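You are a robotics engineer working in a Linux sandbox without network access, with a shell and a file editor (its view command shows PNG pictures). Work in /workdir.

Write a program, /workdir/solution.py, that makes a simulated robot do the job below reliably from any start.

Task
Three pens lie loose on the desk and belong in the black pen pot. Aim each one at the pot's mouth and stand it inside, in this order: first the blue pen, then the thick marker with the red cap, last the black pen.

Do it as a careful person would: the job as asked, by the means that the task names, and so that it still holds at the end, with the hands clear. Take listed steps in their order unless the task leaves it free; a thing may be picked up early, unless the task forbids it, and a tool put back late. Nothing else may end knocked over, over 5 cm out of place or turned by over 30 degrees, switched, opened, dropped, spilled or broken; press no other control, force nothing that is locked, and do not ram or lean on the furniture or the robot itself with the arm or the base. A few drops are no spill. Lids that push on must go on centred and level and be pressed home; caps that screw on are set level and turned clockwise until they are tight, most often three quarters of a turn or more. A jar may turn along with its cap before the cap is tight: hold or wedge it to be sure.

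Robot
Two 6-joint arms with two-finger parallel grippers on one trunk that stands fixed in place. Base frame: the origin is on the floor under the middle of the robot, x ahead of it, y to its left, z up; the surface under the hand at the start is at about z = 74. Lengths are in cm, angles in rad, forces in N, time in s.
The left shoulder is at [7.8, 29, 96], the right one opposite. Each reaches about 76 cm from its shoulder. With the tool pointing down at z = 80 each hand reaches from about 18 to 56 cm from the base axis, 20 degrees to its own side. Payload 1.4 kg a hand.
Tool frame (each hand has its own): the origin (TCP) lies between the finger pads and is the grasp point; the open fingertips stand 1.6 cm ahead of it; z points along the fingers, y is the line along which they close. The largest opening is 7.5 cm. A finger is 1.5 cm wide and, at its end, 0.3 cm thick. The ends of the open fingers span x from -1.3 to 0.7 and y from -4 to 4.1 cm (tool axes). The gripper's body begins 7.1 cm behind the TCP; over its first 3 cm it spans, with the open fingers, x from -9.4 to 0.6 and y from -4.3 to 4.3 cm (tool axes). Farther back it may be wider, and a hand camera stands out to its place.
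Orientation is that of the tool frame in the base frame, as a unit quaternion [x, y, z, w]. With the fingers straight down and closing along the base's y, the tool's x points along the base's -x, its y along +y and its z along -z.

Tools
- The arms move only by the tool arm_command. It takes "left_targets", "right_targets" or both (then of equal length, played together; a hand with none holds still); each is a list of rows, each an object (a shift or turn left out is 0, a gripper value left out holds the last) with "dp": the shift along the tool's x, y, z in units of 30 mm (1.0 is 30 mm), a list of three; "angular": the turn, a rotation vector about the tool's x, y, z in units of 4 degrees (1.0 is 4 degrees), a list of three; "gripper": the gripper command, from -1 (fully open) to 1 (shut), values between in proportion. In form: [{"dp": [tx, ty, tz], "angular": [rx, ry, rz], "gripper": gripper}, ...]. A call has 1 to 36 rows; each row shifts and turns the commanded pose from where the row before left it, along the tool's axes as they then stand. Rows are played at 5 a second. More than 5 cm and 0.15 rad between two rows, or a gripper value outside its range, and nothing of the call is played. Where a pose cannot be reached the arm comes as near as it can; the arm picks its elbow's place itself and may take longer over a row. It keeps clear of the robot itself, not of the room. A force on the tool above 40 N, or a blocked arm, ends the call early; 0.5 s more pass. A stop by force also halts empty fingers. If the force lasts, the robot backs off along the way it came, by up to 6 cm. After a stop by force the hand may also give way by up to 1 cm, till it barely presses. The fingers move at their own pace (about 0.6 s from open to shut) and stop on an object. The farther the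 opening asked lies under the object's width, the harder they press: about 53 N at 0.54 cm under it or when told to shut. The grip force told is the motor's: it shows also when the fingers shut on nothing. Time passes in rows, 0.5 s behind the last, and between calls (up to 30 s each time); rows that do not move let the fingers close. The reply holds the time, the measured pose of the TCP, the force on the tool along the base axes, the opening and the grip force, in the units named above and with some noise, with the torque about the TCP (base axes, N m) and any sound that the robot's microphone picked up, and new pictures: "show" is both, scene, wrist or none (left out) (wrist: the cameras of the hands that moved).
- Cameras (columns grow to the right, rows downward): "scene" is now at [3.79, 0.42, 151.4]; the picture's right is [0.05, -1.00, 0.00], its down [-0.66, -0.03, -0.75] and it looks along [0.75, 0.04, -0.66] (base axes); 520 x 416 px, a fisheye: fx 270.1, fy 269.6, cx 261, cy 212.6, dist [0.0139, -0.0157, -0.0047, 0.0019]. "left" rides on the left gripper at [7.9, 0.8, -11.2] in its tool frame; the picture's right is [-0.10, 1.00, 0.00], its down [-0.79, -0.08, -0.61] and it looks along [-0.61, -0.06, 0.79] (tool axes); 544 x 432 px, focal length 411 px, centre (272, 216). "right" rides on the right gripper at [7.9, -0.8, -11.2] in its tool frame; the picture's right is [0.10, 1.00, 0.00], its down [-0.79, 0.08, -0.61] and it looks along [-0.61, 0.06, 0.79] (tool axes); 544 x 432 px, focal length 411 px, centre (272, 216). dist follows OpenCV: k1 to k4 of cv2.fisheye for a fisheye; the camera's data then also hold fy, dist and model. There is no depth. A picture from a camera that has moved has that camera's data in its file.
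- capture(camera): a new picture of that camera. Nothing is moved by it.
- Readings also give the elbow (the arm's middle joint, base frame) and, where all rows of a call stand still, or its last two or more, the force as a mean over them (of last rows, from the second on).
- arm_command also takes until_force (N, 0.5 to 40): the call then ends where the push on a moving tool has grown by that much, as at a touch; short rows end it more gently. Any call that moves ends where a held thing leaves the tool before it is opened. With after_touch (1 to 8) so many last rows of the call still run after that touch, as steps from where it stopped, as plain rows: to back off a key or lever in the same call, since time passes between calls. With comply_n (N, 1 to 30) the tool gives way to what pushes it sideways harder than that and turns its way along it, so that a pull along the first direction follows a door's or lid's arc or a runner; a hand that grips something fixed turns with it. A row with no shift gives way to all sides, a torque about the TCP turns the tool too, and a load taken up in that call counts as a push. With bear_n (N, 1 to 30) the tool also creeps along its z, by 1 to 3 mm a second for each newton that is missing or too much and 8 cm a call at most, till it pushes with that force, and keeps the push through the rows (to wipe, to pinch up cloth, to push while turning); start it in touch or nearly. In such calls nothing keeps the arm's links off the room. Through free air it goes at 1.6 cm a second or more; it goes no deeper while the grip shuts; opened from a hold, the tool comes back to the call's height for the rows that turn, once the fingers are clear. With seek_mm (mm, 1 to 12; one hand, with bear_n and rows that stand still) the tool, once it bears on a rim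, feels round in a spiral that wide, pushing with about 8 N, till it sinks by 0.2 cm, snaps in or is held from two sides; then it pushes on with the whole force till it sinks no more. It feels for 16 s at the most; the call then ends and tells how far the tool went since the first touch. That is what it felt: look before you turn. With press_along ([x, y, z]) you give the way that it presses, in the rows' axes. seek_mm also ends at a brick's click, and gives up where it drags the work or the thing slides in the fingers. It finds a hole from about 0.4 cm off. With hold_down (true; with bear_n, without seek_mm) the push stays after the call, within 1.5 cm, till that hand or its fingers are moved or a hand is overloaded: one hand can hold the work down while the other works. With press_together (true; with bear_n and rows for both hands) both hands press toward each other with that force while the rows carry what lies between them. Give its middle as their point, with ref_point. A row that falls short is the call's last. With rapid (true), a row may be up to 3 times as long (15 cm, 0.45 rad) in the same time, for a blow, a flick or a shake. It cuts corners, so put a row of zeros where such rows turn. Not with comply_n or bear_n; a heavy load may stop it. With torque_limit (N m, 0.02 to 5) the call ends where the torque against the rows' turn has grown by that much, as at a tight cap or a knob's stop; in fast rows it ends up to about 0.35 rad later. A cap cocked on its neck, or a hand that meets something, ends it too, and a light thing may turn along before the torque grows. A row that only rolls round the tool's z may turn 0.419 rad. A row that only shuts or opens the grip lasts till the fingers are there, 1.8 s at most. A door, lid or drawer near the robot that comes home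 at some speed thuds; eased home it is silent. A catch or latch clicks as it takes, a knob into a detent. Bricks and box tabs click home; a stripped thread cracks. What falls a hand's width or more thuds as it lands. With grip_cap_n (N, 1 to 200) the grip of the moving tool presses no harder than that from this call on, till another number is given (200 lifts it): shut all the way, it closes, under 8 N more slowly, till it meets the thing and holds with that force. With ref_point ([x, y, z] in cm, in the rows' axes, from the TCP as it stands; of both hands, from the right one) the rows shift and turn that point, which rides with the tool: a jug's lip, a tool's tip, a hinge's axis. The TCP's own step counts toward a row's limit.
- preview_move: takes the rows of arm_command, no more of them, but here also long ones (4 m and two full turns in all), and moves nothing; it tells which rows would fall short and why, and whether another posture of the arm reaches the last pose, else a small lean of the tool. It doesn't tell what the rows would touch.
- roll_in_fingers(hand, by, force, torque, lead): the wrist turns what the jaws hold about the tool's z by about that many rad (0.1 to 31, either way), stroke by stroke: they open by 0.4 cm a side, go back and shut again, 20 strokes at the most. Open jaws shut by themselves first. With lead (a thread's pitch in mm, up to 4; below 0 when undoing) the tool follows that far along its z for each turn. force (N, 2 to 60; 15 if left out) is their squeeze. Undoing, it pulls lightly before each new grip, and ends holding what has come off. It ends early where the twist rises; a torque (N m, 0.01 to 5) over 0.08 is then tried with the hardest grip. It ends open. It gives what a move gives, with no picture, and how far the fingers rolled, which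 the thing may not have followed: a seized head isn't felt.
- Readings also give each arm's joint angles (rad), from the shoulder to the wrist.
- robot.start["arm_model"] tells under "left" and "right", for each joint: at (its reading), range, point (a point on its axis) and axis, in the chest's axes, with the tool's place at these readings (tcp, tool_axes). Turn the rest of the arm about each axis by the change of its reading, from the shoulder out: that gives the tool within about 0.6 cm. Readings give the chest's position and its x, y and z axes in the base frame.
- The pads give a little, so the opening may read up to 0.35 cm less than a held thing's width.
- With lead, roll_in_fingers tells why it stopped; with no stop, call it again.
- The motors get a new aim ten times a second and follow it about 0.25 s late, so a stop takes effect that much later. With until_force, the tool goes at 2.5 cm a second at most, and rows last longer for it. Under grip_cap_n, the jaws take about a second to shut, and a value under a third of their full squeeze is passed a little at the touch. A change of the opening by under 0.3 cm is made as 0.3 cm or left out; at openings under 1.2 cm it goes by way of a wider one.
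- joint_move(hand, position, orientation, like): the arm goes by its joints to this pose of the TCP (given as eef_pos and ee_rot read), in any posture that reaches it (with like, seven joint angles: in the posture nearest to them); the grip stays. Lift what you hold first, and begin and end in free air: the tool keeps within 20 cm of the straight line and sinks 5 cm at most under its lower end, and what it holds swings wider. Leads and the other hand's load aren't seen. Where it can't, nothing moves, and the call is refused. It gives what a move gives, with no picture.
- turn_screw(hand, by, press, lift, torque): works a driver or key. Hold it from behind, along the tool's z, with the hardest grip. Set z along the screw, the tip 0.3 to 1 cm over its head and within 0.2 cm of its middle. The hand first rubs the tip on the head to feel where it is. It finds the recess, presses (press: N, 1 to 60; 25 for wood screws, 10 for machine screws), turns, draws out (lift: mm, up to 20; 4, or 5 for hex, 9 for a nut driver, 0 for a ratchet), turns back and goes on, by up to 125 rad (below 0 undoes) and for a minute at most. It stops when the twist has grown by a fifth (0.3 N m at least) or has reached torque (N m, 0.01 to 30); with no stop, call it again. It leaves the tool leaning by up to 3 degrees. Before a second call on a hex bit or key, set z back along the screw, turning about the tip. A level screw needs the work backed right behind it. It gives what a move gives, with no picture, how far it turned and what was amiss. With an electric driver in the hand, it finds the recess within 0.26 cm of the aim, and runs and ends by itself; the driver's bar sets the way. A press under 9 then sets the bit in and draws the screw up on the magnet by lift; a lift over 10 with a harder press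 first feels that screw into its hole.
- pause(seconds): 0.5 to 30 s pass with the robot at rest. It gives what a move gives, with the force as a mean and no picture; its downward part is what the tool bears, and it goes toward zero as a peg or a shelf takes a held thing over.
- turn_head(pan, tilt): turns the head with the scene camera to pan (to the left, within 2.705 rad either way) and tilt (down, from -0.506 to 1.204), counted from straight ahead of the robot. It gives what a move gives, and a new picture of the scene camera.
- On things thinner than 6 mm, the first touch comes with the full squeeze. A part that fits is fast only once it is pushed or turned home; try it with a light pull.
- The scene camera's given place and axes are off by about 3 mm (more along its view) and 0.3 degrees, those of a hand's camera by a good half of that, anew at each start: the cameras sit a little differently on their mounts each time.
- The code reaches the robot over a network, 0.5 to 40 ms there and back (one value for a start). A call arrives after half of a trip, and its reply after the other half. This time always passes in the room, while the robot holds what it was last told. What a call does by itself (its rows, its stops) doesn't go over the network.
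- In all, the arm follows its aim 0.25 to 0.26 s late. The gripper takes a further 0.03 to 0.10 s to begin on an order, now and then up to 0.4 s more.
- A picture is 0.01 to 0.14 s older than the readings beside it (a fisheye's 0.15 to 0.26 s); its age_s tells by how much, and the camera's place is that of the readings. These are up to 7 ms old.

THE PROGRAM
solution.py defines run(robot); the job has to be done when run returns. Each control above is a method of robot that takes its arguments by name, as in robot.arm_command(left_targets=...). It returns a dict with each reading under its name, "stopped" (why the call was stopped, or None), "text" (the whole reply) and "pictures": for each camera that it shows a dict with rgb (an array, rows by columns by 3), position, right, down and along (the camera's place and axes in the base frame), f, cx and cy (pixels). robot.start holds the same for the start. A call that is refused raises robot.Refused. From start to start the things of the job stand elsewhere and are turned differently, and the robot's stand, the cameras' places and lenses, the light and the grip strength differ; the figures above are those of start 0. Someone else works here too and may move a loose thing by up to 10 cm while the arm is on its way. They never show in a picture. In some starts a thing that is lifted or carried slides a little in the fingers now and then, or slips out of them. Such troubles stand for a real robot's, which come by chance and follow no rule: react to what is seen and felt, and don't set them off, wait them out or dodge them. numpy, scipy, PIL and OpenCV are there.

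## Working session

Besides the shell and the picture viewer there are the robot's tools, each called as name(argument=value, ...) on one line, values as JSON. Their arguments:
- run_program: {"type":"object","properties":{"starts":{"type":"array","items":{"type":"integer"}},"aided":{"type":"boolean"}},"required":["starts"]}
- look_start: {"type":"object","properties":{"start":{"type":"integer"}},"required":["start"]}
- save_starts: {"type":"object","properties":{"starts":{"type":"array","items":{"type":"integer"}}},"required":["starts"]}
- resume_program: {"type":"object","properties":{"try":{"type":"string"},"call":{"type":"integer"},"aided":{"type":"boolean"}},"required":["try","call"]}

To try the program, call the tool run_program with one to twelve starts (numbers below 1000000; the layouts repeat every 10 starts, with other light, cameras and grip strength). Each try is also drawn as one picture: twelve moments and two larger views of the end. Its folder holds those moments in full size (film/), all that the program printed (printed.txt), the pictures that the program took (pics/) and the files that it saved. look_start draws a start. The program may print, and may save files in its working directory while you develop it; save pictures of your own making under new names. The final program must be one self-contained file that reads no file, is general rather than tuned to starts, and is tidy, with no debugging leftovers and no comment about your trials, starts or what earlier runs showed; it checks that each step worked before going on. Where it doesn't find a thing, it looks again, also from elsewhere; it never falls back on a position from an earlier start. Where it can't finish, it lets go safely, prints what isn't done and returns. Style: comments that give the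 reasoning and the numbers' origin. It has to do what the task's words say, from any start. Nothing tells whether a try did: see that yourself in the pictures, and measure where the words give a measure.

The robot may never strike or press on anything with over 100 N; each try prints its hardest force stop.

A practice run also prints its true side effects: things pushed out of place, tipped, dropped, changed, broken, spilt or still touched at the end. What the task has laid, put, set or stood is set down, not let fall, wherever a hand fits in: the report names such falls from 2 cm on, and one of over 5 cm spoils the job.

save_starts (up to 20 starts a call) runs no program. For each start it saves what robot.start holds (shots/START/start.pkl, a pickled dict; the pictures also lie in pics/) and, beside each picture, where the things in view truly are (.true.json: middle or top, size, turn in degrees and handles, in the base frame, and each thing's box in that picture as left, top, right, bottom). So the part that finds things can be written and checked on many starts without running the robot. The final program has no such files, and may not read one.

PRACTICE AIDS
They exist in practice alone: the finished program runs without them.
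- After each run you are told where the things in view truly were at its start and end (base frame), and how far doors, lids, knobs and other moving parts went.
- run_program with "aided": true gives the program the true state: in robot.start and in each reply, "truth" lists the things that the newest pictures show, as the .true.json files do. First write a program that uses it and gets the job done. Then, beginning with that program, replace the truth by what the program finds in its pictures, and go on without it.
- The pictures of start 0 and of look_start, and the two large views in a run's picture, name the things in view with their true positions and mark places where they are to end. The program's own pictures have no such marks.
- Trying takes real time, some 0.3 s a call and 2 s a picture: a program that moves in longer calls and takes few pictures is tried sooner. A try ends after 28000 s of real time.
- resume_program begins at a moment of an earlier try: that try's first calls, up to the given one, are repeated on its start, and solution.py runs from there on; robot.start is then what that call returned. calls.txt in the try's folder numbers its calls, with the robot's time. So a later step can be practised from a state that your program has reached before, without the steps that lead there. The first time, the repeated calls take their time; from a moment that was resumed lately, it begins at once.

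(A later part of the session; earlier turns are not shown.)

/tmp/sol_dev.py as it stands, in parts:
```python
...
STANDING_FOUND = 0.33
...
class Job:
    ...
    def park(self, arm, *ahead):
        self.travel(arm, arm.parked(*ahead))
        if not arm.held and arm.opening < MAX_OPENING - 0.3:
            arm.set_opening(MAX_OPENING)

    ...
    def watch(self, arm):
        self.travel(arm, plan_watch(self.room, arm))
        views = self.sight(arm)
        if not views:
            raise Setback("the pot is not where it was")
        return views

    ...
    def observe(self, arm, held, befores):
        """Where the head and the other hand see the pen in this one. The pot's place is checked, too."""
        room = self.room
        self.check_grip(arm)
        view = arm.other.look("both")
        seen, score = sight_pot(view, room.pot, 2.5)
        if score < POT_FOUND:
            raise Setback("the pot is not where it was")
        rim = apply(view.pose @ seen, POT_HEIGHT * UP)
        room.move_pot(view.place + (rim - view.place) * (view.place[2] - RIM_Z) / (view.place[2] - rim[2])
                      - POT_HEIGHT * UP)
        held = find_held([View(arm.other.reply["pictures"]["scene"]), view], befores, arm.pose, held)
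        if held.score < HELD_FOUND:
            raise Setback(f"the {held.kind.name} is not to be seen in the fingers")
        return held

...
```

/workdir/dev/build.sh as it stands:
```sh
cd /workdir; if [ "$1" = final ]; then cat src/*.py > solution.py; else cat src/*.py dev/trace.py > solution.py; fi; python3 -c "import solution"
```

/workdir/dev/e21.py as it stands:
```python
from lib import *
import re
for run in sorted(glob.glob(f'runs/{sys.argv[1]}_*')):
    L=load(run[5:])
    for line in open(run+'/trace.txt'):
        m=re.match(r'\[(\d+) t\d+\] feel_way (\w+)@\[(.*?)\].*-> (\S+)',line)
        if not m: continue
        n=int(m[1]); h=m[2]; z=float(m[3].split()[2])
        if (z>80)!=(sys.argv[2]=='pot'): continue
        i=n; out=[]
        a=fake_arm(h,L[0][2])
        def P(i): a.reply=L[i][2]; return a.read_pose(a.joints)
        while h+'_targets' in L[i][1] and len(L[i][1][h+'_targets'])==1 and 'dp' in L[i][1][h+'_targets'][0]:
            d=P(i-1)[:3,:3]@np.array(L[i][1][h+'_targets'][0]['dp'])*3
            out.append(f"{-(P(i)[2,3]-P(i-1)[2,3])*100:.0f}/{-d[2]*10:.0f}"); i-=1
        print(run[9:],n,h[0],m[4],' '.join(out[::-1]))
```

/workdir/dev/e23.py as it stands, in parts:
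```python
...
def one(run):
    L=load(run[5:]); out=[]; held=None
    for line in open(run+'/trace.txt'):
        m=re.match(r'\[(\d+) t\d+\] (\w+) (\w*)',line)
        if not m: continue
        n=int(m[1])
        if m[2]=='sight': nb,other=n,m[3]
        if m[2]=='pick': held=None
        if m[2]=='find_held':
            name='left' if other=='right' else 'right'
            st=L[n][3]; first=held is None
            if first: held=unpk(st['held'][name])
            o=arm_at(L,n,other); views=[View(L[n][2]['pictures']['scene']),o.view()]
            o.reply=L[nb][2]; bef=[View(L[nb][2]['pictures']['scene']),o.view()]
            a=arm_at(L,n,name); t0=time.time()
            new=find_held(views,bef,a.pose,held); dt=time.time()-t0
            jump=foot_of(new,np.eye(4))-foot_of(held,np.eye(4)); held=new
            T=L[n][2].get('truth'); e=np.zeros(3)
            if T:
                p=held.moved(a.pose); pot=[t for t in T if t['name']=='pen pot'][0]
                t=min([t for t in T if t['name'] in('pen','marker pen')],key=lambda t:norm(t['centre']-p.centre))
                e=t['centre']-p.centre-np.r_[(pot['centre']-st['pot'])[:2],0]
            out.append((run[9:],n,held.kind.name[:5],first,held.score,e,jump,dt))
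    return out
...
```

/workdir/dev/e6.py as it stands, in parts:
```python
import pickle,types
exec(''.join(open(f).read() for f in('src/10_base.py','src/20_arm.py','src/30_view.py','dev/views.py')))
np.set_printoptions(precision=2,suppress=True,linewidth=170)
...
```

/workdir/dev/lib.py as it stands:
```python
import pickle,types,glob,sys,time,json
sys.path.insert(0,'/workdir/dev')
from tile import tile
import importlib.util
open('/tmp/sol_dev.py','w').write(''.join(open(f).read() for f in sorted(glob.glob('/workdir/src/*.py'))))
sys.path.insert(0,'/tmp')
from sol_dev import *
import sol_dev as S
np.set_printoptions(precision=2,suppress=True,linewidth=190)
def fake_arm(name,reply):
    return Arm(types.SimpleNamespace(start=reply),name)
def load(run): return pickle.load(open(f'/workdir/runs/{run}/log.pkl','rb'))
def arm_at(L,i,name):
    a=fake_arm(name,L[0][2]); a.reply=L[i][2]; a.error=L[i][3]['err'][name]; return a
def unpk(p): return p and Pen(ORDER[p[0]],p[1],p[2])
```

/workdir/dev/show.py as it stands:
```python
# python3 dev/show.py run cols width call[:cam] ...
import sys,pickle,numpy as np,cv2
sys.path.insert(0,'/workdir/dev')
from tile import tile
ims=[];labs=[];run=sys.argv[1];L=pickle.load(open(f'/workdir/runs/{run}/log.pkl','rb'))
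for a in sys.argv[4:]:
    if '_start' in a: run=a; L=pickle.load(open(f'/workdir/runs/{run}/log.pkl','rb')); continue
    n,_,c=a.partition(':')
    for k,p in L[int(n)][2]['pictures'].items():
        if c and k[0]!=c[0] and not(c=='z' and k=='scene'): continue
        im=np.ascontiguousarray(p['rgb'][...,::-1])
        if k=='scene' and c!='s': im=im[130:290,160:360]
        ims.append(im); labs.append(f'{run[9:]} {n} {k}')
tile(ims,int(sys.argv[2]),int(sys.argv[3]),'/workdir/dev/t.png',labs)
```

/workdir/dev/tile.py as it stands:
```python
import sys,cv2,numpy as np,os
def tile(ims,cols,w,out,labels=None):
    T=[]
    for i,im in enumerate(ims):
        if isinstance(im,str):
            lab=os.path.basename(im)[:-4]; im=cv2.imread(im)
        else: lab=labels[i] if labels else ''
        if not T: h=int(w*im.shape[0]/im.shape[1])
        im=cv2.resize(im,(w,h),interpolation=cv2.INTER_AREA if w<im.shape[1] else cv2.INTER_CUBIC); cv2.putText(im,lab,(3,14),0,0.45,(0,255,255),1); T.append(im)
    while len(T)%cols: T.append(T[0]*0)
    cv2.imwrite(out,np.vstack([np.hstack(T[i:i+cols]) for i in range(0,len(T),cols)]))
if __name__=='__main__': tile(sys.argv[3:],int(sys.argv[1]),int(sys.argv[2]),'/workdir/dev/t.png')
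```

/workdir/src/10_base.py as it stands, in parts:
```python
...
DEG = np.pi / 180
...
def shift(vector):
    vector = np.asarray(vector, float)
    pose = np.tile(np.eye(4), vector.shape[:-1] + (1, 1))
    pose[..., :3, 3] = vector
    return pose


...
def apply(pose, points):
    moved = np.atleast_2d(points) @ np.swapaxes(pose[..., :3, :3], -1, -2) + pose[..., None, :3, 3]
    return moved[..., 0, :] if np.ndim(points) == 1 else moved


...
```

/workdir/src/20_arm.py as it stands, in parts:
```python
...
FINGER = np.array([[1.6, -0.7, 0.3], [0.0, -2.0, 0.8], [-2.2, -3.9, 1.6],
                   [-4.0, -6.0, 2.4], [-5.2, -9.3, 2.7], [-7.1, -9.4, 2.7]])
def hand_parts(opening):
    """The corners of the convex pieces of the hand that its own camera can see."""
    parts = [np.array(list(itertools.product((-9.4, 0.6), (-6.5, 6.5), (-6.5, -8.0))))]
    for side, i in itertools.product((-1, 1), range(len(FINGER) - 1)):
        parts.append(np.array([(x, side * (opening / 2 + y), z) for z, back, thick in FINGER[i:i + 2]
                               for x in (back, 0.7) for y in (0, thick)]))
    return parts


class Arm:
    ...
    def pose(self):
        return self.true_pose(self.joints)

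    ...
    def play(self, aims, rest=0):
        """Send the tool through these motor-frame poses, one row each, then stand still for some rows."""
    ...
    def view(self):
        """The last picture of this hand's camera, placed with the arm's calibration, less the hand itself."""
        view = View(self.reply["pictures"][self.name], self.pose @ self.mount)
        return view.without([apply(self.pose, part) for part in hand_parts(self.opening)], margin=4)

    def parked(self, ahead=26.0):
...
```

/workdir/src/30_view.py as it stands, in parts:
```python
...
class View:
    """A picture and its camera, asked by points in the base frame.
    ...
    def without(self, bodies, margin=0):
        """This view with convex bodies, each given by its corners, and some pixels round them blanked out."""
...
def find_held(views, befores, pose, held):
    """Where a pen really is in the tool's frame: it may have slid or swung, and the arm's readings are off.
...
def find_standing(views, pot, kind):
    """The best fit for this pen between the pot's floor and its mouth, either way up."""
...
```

View /workdir/dev/t.png

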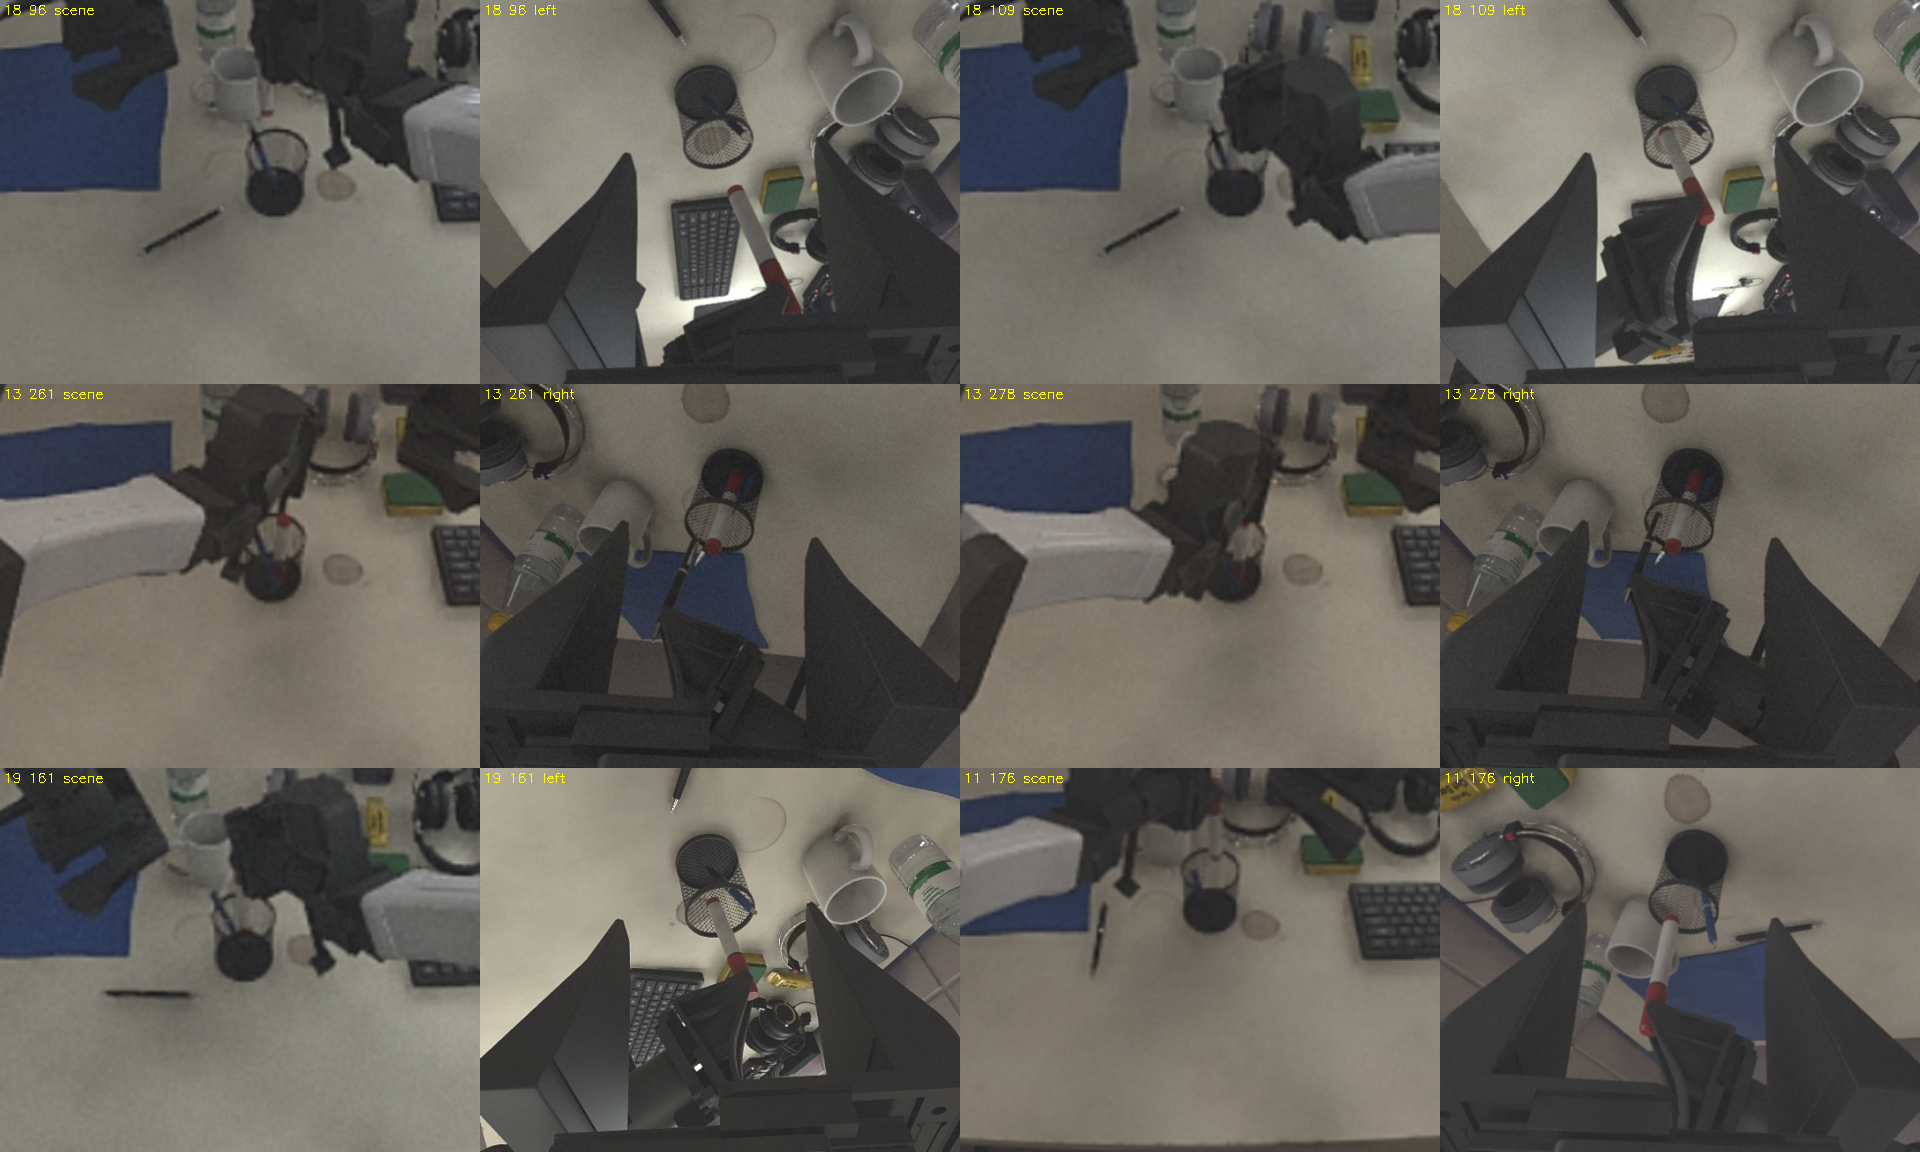

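```bash
cd /workdir; cat > dev/ed.py <<'E'
def sub(f,a,b):
    f={'B':'src/10_base.py','A':'src/20_arm.py','V':'src/30_view.py','M':'src/40_map.py','P':'src/50_plan.py','J':'src/60_job.py'}.get(f,f)
    s=open(f).read(); assert s.count(a)==1,(f,a,s.count(a)); open(f,'w').write(s.replace(a,b))
E
python3 - <<'E'
import sys; sys.path.insert(0,'dev')
from ed import sub
sub('V','''        return np.mean(fits, axis=0) - 0.015 * np.sum((t / [1.5, 1.2, 1.2, 25 * DEG]) ** 2, axis=1)
''','''        # Mostly the pen sits as before, and one camera alone can't tell depth: it takes a plainly better
        # fit to believe a change. A slide, though, is about as likely to be large as small.
        change = np.sum((t / [1.5, 0.6, 0.8, 8 * DEG]) ** 2, axis=1)
        return np.mean(fits, axis=0) - 0.04 * np.log1p(change)
''')
E
time python3 dev/e23.py 007
```

```text
start12 159 marke False 0.34 [0.21 0.13 0.39] [ 0.06  0.   -0.2 ]
start13 152 marke False 0.68 [ 0.26 -0.2   0.04] [ 0.22  0.   -0.83]
start13 345 black False 0.36 [-0.53 -1.04  0.65] [ 0.21  0.81 -0.05]
start18 96 marke False 0.35 [-0.18  0.88  1.09] [ 0.74 -0.19  0.15]
start18 99 marke False 0.29 [0.14 0.21 0.55] [-0.71  0.63 -0.56]
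start18 109 marke False 0.19 [-0.42  1.84 -0.41] [-0.96 -1.5  -1.39]
start18 111 marke False 0.33 [0.04 0.47 0.57] [1.08 1.44 1.67]
start18 117 marke False 0.29 [0.01 0.33 0.32] [-0.35  0.25 -0.37]
start18 119 marke False 0.32 [-0.01  0.42  0.62] [ 0.17 -0.06  0.24]
start18 121 marke False 0.35 [-0.15  0.84  0.74] [ 0.19 -0.12 -0.05]
start18 133 marke False 0.20 [ 0.38 -0.33  0.65] [-0.    0.94  0.06]
start19 161 marke False 0.32 [ 0.2  -0.5   0.05] [-0.53  0.06 -0.2 ]
184 err [0.26 0.52 1.89] z [-0.93 -0.21  0.32  0.69  1.31] jump [0.22 0.52 2.2 ] dt 0.1977677073167718
real	0m22.723s
user	0m38.607s
sys	0m3.691s
```

```bash
cd /workdir; python3 - <<'E'
import sys; sys.path.insert(0,'dev')
from ed import sub
sub('A','''    """The corners of the convex pieces of the hand that its own camera can see."""
    parts = [np.array(list(itertools.product((-9.4, 0.6), (-6.5, 6.5), (-6.5, -8.0))))]
''','''    """The corners of the hand's convex pieces: the fingers' rails, the body and the fingers."""
    parts = [np.array(list(itertools.product((-9.4, 0.6), (-half, half), (-6.5, back))))
             for half, back in ((6.5, -8.0), (4.5, -18.0))]
''')
sub('A','''        view = View(self.reply["pictures"][self.name], self.pose @ self.mount)
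        return view.without([apply(self.pose, part) for part in hand_parts(self.opening)], margin=4)
''','''        return self.blank(View(self.reply["pictures"][self.name], self.pose @ self.mount), margin=4)

    def blank(self, view, margin=1):
        return view.without([apply(self.pose, part) for part in hand_parts(self.opening)], margin)
''')
sub('J','''        held = find_held([View(arm.other.reply["pictures"]["scene"]), view], befores, arm.pose, held)
''','''        views = [arm.blank(View(arm.other.reply["pictures"]["scene"])), arm.blank(view)]
        held = find_held(views, befores, arm.pose, held)
''')
sub('dev/e23.py','new=find_held(views,','new=find_held([a.blank(v) for v in views],')
E
time python3 dev/e23.py 007
cat > dev/e24.py <<'E'
from lib import *
ims=[]
for run,n,name in (('007_start18',109,'right'),('007_start13',261,'left'),('007_start17',54,'right'),('007_start11',176,'left')):
    L=load(run); a=arm_at(L,n,name); o=arm_at(L,n,'left' if name=='right' else 'right')
    for v in (View(L[n][2]['pictures']['scene']),o.view()):
        v=a.blank(v); im=v.picture['rgb'][...,::-1].copy(); im[np.isnan(v.cues[...,0]),1]+=50
        ims.append(im[130:290,160:360] if v.fisheye else im)
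tile(ims,4,480,'dev/t.png',['']*8)
E
python3 dev/e24.py
```

```text
start1 152 marke True 0.43 [ 0.32  0.9  -0.18] [-3.37 -0.44  7.56]
start13 152 marke False 0.65 [ 0.33 -0.19  0.05] [ 0.06 -0.06 -0.91]
start13 267 black False 0.43 [-0.47 -0.76  0.66] [ 0.15 -0.06  0.17]
start14 134 marke False 0.47 [-0.11  0.54  0.  ] [-0.32 -0.19  1.02]
start18 109 marke False 0.27 [0.06 0.33 1.14] [0.53 0.19 0.14]
start18 117 marke False 0.33 [0.27 0.05 0.7 ] [ 0.37  0.06 -0.08]
start18 133 marke False 0.28 [0.2  0.42 1.17] [ 0.7  -0.    0.42]
184 err [0.3  0.54 0.95] z [-1.47 -0.38  0.3   0.68  1.45] jump [0.25 0.5  1.03] dt 0.2061939045138981
real	0m23.010s
user	0m39.382s
sys	0m4.400s
```

View /workdir/dev/t.png

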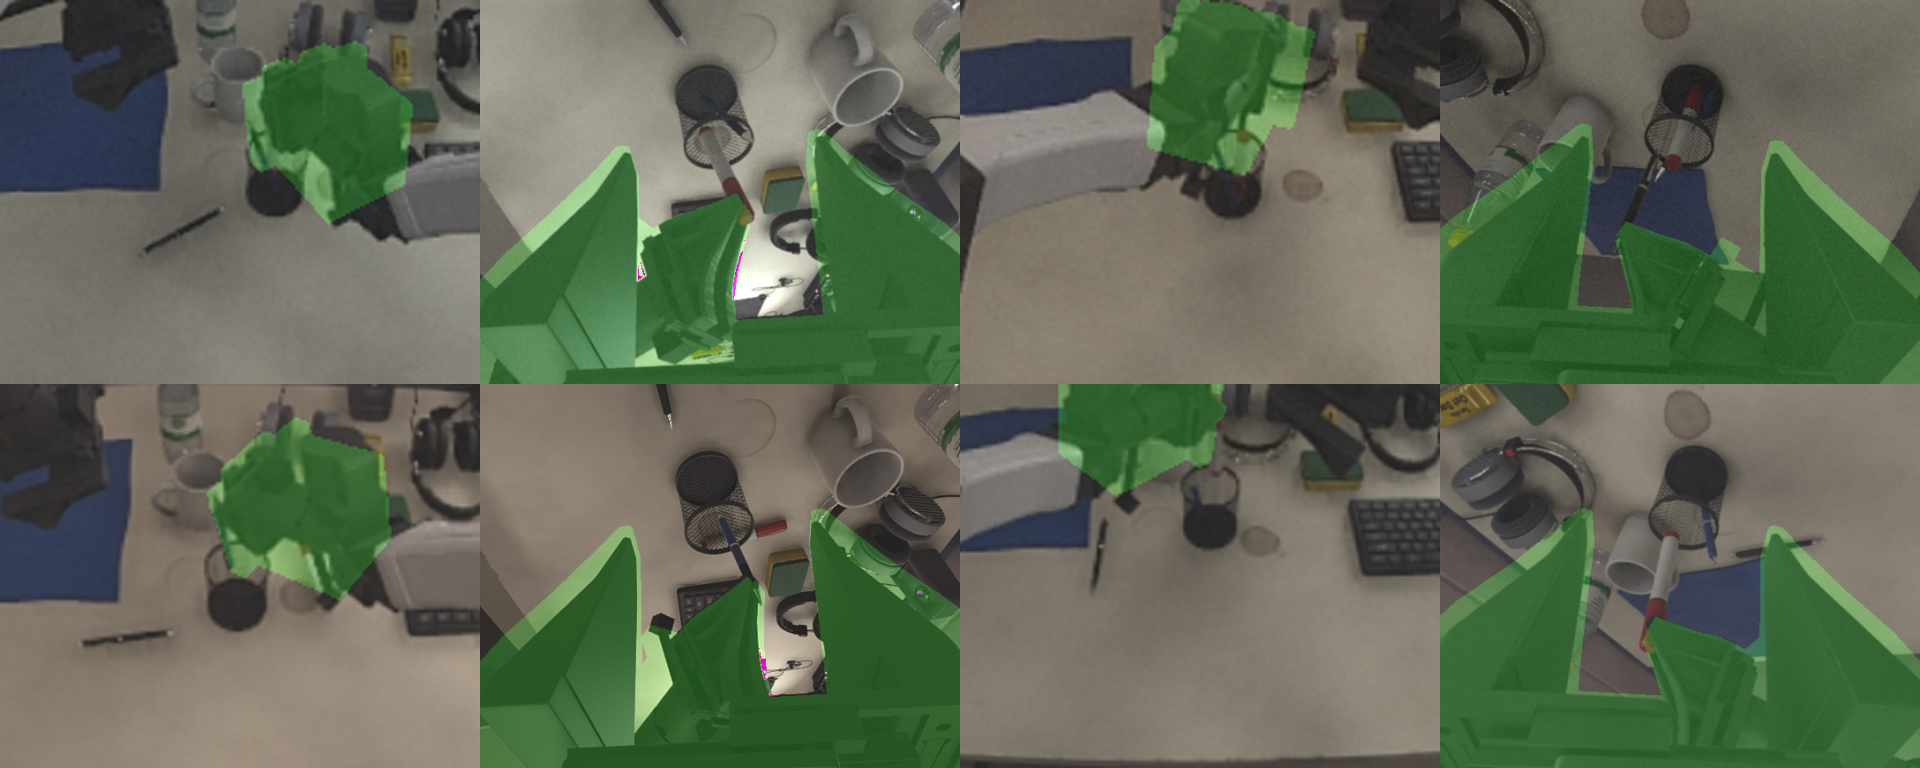

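```bash
cd /workdir; python3 - <<'E'
import sys; sys.path.insert(0,'dev')
from ed import sub
sub('A','''    """The corners of the hand's convex pieces: the fingers' rails, the body and the fingers."""
    parts = [np.array(list(itertools.product((-9.4, 0.6), (-half, half), (-6.5, back))))
             for half, back in ((6.5, -8.0), (4.5, -18.0))]
''','''    """The corners of the hand's convex pieces: the fingers' rails, the motor behind them and the fingers."""
    rail = opening / 2 + FINGER[-1, 2]
    parts = [np.array(list(itertools.product(*box))) for box in
             (((-9.4, 0.6), (-rail, rail), (-6.5, -8.0)), ((-7.9, -0.9), (-3.5, 3.5), (-8.0, -18.0)))]
''')
sub('P','np.arange(-15, 46, 15) * DEG,','np.arange(0, 46, 7.5) * DEG,')
sub('P','''    # Coming in 20 degrees from the side leaves the head's view of the pen open.''','''    # Coming in 20 degrees from the side leaves the head's view of the pen open.''')
sub('P','+ 0.15 * ((swing - 20 * DEG)','+ 0.4 * ((swing - 20 * DEG)')
sub('J','''        But the arm is soft, about 5 N for each cm that it is held back, so a touch shows as the tool
        staying behind its aim: 0.45 cm are some 2.5 N.
        """
        behind = 0.0
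        for _ in range(30):
            off = arm.pose[:3, 3] - target[:3, 3]
            past = off @ down
            if behind > 0.45 or past > beyond:
                break
            step = 0.7 if past < -1.7 else 0.35
            arm.play([shift(step * down - 0.5 * (off - past * down)) @ arm.aim])
            missed = step - (arm.pose[:3, 3] - target[:3, 3] - off) @ down
            behind = behind + missed if missed > 0.3 * step else 0.0
        return past
''','''        But the arm is soft, about 5 N for each cm that it is held back, so a touch shows as the tool
        staying behind its aim. Friction alone holds it back by up to 0.3 cm on the way and 0.9 cm as it
        sets off, so a touch before it has moved, or far from the target, has to be a firmer one.
        """
        behind, under_way = 0.0, False
        for _ in range(30):
            off = arm.pose[:3, 3] - target[:3, 3]
            past = off @ down
            if behind > (0.5 if under_way and past > -0.7 else 1.15) or past > beyond:
                break
            step = 0.7 if past < -1.7 and not behind else 0.35
            arm.play([shift(step * down - 0.5 * (off - past * down)) @ arm.aim])
            missed = step - (arm.pose[:3, 3] - target[:3, 3] - off) @ down
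            behind, under_way = (behind + min(missed, step), under_way) if missed > 0.4 * step else (0.0, True)
        return past
''')
sub('J','''    def seek_pen(self, kind):
        """Look with the hands for a pen that the head does not see: in the pot, then over the desk from the sides."""
        room = self.room
        views = []
        for arm in self.arms:
            views += self.watch(arm)
            self.park(arm)
        pen = find_standing(views[1:], room.pot, kind)
        if pen.score > STANDING_FOUND:
            room.standing[kind] = pen
            return
        for arm in self.arms:
''','''    def look_into_pot(self):
        """Views of the pot from both hands and the head."""
        return [view for arm in self.arms for view in self.watch(arm)][1:]

    def seek_pen(self, kind):
        """Look with the hands for a pen that the head does not see: in the pot, then over the desk from the sides."""
        room = self.room
        pen = find_standing(self.look_into_pot(), room.pot, kind)
        if pen.score > STANDING_FOUND:
            room.standing[kind] = pen
            return
        for arm in self.arms:
            self.park(arm.other)
''')
sub('J','''        self.park(arm)
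        views = self.watch(arm.other)
''','''        views = self.look_into_pot()
''')
E
python3 dev/e23.py 007; sh dev/build.sh
```

```text
start1 152 marke True 0.47 [0.27 0.78 0.39] [-2.83 -0.31  7.71]
start13 152 marke False 0.65 [ 0.33 -0.19  0.05] [ 0.06 -0.06 -0.91]
start13 267 black False 0.44 [-0.49 -0.81  0.67] [0.16 0.   0.11]
start13 270 black False 0.40 [-0.33 -0.76  0.03] [-0.56  0.19 -0.73]
start14 142 marke False 0.40 [0.3  0.89 0.08] [ 0.16 -0.06 -0.48]
start18 109 marke False 0.30 [0.08 0.34 1.15] [0.52 0.06 0.56]
start18 133 marke False 0.31 [0.23 0.29 1.02] [0.52 0.19 0.37]
184 err [0.28 0.52 0.95] z [-0.93 -0.21  0.34  0.73  1.45] jump [0.21 0.49 0.91] dt 0.21115485999895178
```

run_program(starts=[30,31,32,33,34,35,36,37,38,39], aided=true)

```text
start 30: the program ran to its end; ended at 407 s after 283 calls; force stops 0; side effects: none; picture: runs/008_start30/film.png
truly, at the start (base frame, cm): pen middle [50.5, -5.5, 74.5], turned -90.0 degrees; pen pot middle [54.0, 5.0, 78.9], turned -90.0 degrees; marker pen middle [60.6, -7.2, 74.9], turned 99.0 degrees; pen middle [51.1, 16.4, 74.5], turned -15.0 degrees
truly, at the end (base frame, cm): pen middle [56.2, 6.3, 81.0], turned 25.0 degrees; pen pot middle [54.3, 5.2, 78.9], turned -90.0 degrees; marker pen middle [54.5, 6.7, 80.8], turned -144.0 degrees; pen middle [55.7, 4.5, 80.6], turned 40.0 degrees; keyboard middle [56.5, -40.0, 75.3], turned -88.0 degrees
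(201) Looking again: the left arm stopped (stopped in row 6 (left hand): the held thing left the tool; the commanded pose is now the measured one).
(201) Looking again: the black pen slipped out of the fingers.
(283) All three pens stand in the pot.

start 31: the program ran to its end; ended at 414 s after 283 calls; force stops 0; side effects: none; picture: runs/008_start31/film.png
truly, at the start (base frame, cm): pen middle [54.8, -12.4, 74.5], turned -108.0 degrees; pen pot middle [63.1, -1.5, 78.9], turned 92.0 degrees; marker pen middle [66.1, -10.2, 74.9], turned -13.0 degrees; pen middle [58.0, 14.8, 74.5], turned 177.0 degrees
truly, at the end (base frame, cm): pen middle [62.3, 0.5, 81.2], turned -56.0 degrees; pen pot middle [63.3, -1.4, 78.9], turned 93.0 degrees; marker pen middle [63.8, -2.4, 81.1], turned 62.0 degrees; pen middle [63.5, -0.6, 80.2], turned 42.0 degrees
(27) Looking again: the blue pen is no longer where it was seen.
(283) All three pens stand in the pot.

start 32: the program ran to its end; ended at 365 s after 251 calls; force stops 0; side effects: none; picture: runs/008_start32/film.png
truly, at the start (base frame, cm): pen middle [47.5, -9.6, 74.5], turned 157.0 degrees; pen pot middle [54.0, 0.0, 78.9], turned -90.0 degrees; marker pen middle [58.5, -13.5, 74.9], turned -90.0 degrees; pen middle [50.5, 13.5, 74.5], turned -90.0 degrees
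truly, at the end (base frame, cm): pen middle [53.9, 0.0, 80.3], turned 114.0 degrees; pen pot middle [53.6, 0.4, 78.9], turned -92.0 degrees; marker pen middle [52.1, 2.0, 81.2], turned 81.0 degrees; pen middle [51.9, 0.1, 80.5], turned -63.0 degrees; keyboard middle [56.5, -45.0, 75.3], turned -88.0 degrees
(27) Looking again: the blue pen is no longer where it was seen.
(251) All three pens stand in the pot.

start 33: the program ran to its end; ended at 308 s after 215 calls; force stops 0; side effects: none; picture: runs/008_start33/film.png
truly, at the start (base frame, cm): pen middle [50.5, -15.5, 74.5], turned -90.0 degrees; pen pot middle [54.0, -5.0, 78.9], turned -90.0 degrees; marker pen middle [59.6, -14.7, 74.9], turned -148.0 degrees; pen middle [48.1, 9.3, 74.5], turned 69.0 degrees
truly, at the end (base frame, cm): pen middle [55.7, -4.5, 80.3], turned 78.0 degrees; pen pot middle [54.5, -5.0, 78.9], turned -90.0 degrees; marker pen middle [54.5, -6.6, 80.9], turned 129.0 degrees; pen middle [54.6, -5.2, 80.5], turned -45.0 degrees; keyboard middle [56.5, -50.0, 75.3], turned -88.0 degrees
(152) Looking again: the pot is not where it was.
(215) All three pens stand in the pot.

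start 34: the program ran to its end; ended at 383 s after 273 calls; force stops 0; side effects: none; picture: runs/008_start34/film.png
truly, at the start (base frame, cm): pen middle [55.5, -10.5, 74.5], turned -90.0 degrees; pen pot middle [59.0, 0.0, 78.9], turned -90.0 degrees; marker pen middle [65.2, -11.6, 74.9], turned -16.0 degrees; pen middle [56.3, 12.6, 74.5], turned -19.0 degrees
truly, at the end (base frame, cm): pen middle [62.2, -0.3, 80.6], turned -2.0 degrees; pen pot middle [60.7, -0.2, 78.9], turned -92.0 degrees; marker pen middle [58.5, 1.0, 81.1], turned -56.0 degrees; pen middle [60.2, 0.4, 80.4], turned 77.0 degrees; keyboard middle [61.5, -45.0, 75.3], turned -88.0 degrees
(273) All three pens stand in the pot.

start 35: the program ran to its end; ended at 405 s after 280 calls; force stops 0; side effects: none; picture: runs/008_start35/film.png
truly, at the start (base frame, cm): pen middle [42.4, -1.2, 74.5], turned 89.0 degrees; pen pot middle [49.8, 5.3, 78.9], turned 169.0 degrees; marker pen middle [52.7, -3.5, 74.9], turned 11.0 degrees; pen middle [49.1, 20.0, 74.5], turned -177.0 degrees
truly, at the end (base frame, cm): pen middle [50.9, 5.3, 80.3], turned -115.0 degrees; pen pot middle [50.0, 5.3, 78.9], turned 169.0 degrees; marker pen middle [49.1, 3.5, 81.1], turned -76.0 degrees; pen middle [49.1, 5.4, 80.3], turned 55.0 degrees; keyboard middle [51.5, -40.0, 75.3], turned -88.0 degrees
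(40) Looking again: the right arm stopped (stopped in row 8 (right hand): the held thing left the tool; the commanded pose is now the measured one).
(40) Looking again: the blue pen slipped out of the fingers.
(280) All three pens stand in the pot.

start 36: the program ran to its end; ended at 346 s after 239 calls; force stops 0; side effects: none; picture: runs/008_start36/film.png
truly, at the start (base frame, cm): pen middle [48.2, -10.3, 74.5], turned -39.0 degrees; pen pot middle [54.0, 0.0, 78.9], turned -90.0 degrees; marker pen middle [59.6, -13.7, 74.9], turned 88.0 degrees; pen middle [48.2, 12.9, 74.5], turned -175.0 degrees
truly, at the end (base frame, cm): pen middle [55.0, 0.4, 80.3], turned -114.0 degrees; pen pot middle [54.2, 0.2, 78.9], turned -89.0 degrees; marker pen middle [53.2, -1.6, 81.1], turned 105.0 degrees; pen middle [53.2, 0.3, 80.4], turned 59.0 degrees; keyboard middle [56.5, -45.0, 75.3], turned -88.0 degrees
(239) All three pens stand in the pot.

start 37: the program ran to its end; ended at 365 s after 243 calls; force stops 0; side effects: none; picture: runs/008_start37/film.png
truly, at the start (base frame, cm): pen middle [45.5, -10.5, 74.5], turned -90.0 degrees; pen pot middle [49.0, 0.0, 78.9], turned -90.0 degrees; marker pen middle [55.1, -10.9, 74.9], turned 14.0 degrees; pen middle [43.5, 14.5, 74.5], turned -80.0 degrees; sponge middle [63.8, -21.0, 75.6]
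truly, at the end (base frame, cm): pen middle [49.6, 2.6, 81.1], turned 48.0 degrees; pen pot middle [48.5, 0.6, 78.9], turned -90.0 degrees; marker pen middle [47.7, 0.5, 80.5], turned -45.0 degrees; pen middle [48.9, 1.5, 80.3], turned -45.0 degrees; keyboard middle [51.5, -45.0, 75.3], turned -88.0 degrees
(38) Looking again: the right arm stopped (stopped in row 7 (right hand): the held thing left the tool; the commanded pose is now the measured one).
(39) Looking again: the blue pen slipped out of the fingers.
(50) Looking again: the blue pen is no longer where it was seen.
(238) Looking again: the pot is not where it was.
(243) All three pens stand in the pot.

start 38: the program ran to its end; ended at 320 s after 224 calls; force stops 0; side effects: none; picture: runs/008_start38/film.png
truly, at the start (base frame, cm): pen middle [50.5, -15.5, 74.5], turned -90.0 degrees; pen pot middle [54.0, -5.0, 78.9], turned -90.0 degrees; marker pen middle [58.3, -17.5, 74.9], turned -104.0 degrees; pen middle [47.6, 7.5, 74.5], turned -56.0 degrees
truly, at the end (base frame, cm): pen middle [55.3, -4.4, 80.3], turned 62.0 degrees; pen pot middle [54.6, -4.7, 78.9], turned -90.0 degrees; marker pen middle [54.4, -2.7, 81.1], turned 41.0 degrees; pen middle [53.1, -4.7, 81.5], turned 83.0 degrees; keyboard middle [56.5, -50.0, 75.3], turned -88.0 degrees
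(224) All three pens stand in the pot.

start 39: the program ran to its end; ended at 367 s after 244 calls; force stops 0; side effects: none; picture: runs/008_start39/film.png
truly, at the start (base frame, cm): pen middle [49.5, -10.6, 74.5], turned -38.0 degrees; pen pot middle [54.0, 0.0, 78.9], turned -90.0 degrees; marker pen middle [58.5, -13.5, 74.9], turned -90.0 degrees; pen middle [47.9, 12.7, 74.5], turned -92.0 degrees; keyboard middle [56.5, -45.0, 75.3], turned -88.0 degrees
truly, at the end (base frame, cm): pen middle [54.4, 0.8, 80.2], turned -71.0 degrees; pen pot middle [54.3, 0.2, 78.9], turned -90.0 degrees; marker pen middle [53.5, -0.7, 81.1], turned 36.0 degrees; pen middle [52.1, 1.4, 81.4], turned -27.0 degrees; keyboard middle [56.5, -45.0, 75.3], turned -88.0 degrees
(38) Looking again: the right arm stopped (stopped in row 7 (right hand): the held thing left the tool; the commanded pose is now the measured one).
(39) Looking again: the blue pen slipped out of the fingers.
(244) All three pens stand in the pot.
```

```bash
cd /workdir; python3 dev/e21.py 008 pot | awk '$4<-0.7'; python3 dev/e21.py 008 desk | awk '$4<-0.6||$4>0.6'; grep -E "^\[(14[5-9]|15[0-9]) " runs/008_start33/trace.txt | cut -c1-200; grep -E "^\[(23[0-9]|24[0-9]) " runs/008_start37/trace.txt | cut -c1-200;  python3 dev/show.py 008_start33 4 480 152 008_start37 238; ls runs/008_start30 runs/008_start30/film
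```

```text
start32 241 l -0.93 78/7 69/7 60/7 71/7 80/7 63/7 82/7 62/7 26/4 13/4 2/4 -11/4 11/4 -3/4
start34 147 l -5.07 44/7 56/7 74/7 14/7 0/4 10/4 8/4
start35 271 r -1.71 68/7 72/7 73/7 76/7 78/7 59/7 76/7 36/7 4/3 6/3 -1/3
start36 230 r -1.68 59/7 72/7 73/7 70/7 67/7 82/7 77/7 -11/7 9/4 7/4
start37 235 l -1.20 71/7 67/7 86/7 62/7 72/7 64/7 72/7 74/7 73/7 64/7 -7/4 3/4 -1/4 5/4
start39 234 l -0.77 69/7 53/7 100/7 62/7 60/7 72/7 71/7 88/7 33/3 20/3 9/4 7/4 0/4 1/4
start30 199 l -0.68 16/4 41/4 -4/4 7/4 4/4
start31 127 r -0.99 43/4 -8/4 8/4 -7/4 1/4
start31 136 r -0.72 23/4 7/4 -7/3 4/4 -0/4
start31 155 r -0.82 42/4 16/4 12/4 10/4 1/4 -3/4
start33 95 r -0.67 22/3 -1/3 6/4 19/4
start34 103 r -0.96 -2/4 9/4 4/4 -3/4
start37 129 r -0.68 35/3 8/4 12/4 3/4
[149 t216] feel_way left@[53.2  -4.5  87.17] w1.58 -> 0.77 
[149 t216] lower_in left@[53.2  -4.5  87.17] w1.58 -> <marke [ 6.15 -0.25  3.32] [ 0.96 -0.    0.28] s0.60> True 
[152 t219] find_pot  -> [54.75 -5.2  74.  ] 0.28 
[152 t219] sight right@[ 47.   -22.94 103.95] w7.49 ->  UNSEEN
[157 t230] find_pot  -> [54.73 -5.1  74.  ] 0.45 
[157 t230] find_pen  -> <blue  [48.13  9.02 74.5 ] [0.33 0.94 0.  ] s0.37> 
[157 t230] find_pen  -> <marke [ 76.15 -46.14  74.9 ] [ 0.81 -0.58  0.  ] s0.09> 
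[157 t230] find_pen  -> <black [48.13  9.02 74.5 ] [0.33 0.94 0.  ] s0.86> 
[157 t230] plan_entry right@[ 26.23 -31.87  99.99] w7.49 -> <entry [56.73 -4.7  74.3 ] b27 l-2 c2.16> 
[157 t230] plan_entry left@[ 26.04  32.03 100.  ] w7.49 -> <entry [56.73 -5.5  74.3 ] b-73 l-2 c2.30> 
[157 t230] plan_grip  -> <grip left flip3 al-4.4 t15 l0 c0.22> 
[157 t230] plan_grip  -> <grip left flip0 al0.0 t0 l0 c0.21> 
[159 t236] find_pot  -> [54.77 -5.12 74.  ] 0.45 
[159 t236] sight_pot  -> [  1.19 -12.75  46.79] 0.56 
[159 t236] sight right@[ 46.49 -23.24 103.83] w7.49 ->   [ 0.16 -0.76  0.81 -3.02  0.78 -2.77 -0.57 -0.19  0.15]
[235 t351] feel_way left@[50.53  0.92 87.56] w1.11 -> -1.20 
[235 t351] lower_in left@[50.53  0.92 87.56] w1.11 -> <black [4.45 0.06 2.86] [-0.97  0.   -0.24] s0.53> True 
[238 t354] find_pot  -> [49.1   0.68 74.  ] 0.33 
[238 t354] sight right@[ 44.33 -18.8  103.98] w7.47 ->  UNSEEN
[243 t365] find_pot  -> [49.12  0.68 74.  ] 0.42 
[243 t365] find_pen  -> <blue  [ 71.02 -30.23  74.5 ] [-0.88 -0.47  0.  ] s0.24> 
[243 t365] find_pen  -> <marke [ 71.32 -14.21  74.9 ] [ 0.93 -0.38  0.  ] s0.11> 
[243 t365] find_pen  -> <black [70.98 -7.59 74.5 ] [0.27 0.96 0.  ] s0.41> 
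runs/008_start30:
calls.txt
film
film.png
log.pkl
pics
printed.txt
solution.py
trace.txt

runs/008_start30/film:
00_0s.png
01_23s.png
02_56s.png
03_94s.png
04_132s.png
05_189s.png
06_230s.png
07_262s.png
08_311s.png
09_355s.png
10_378s.png
11_407s.png
```

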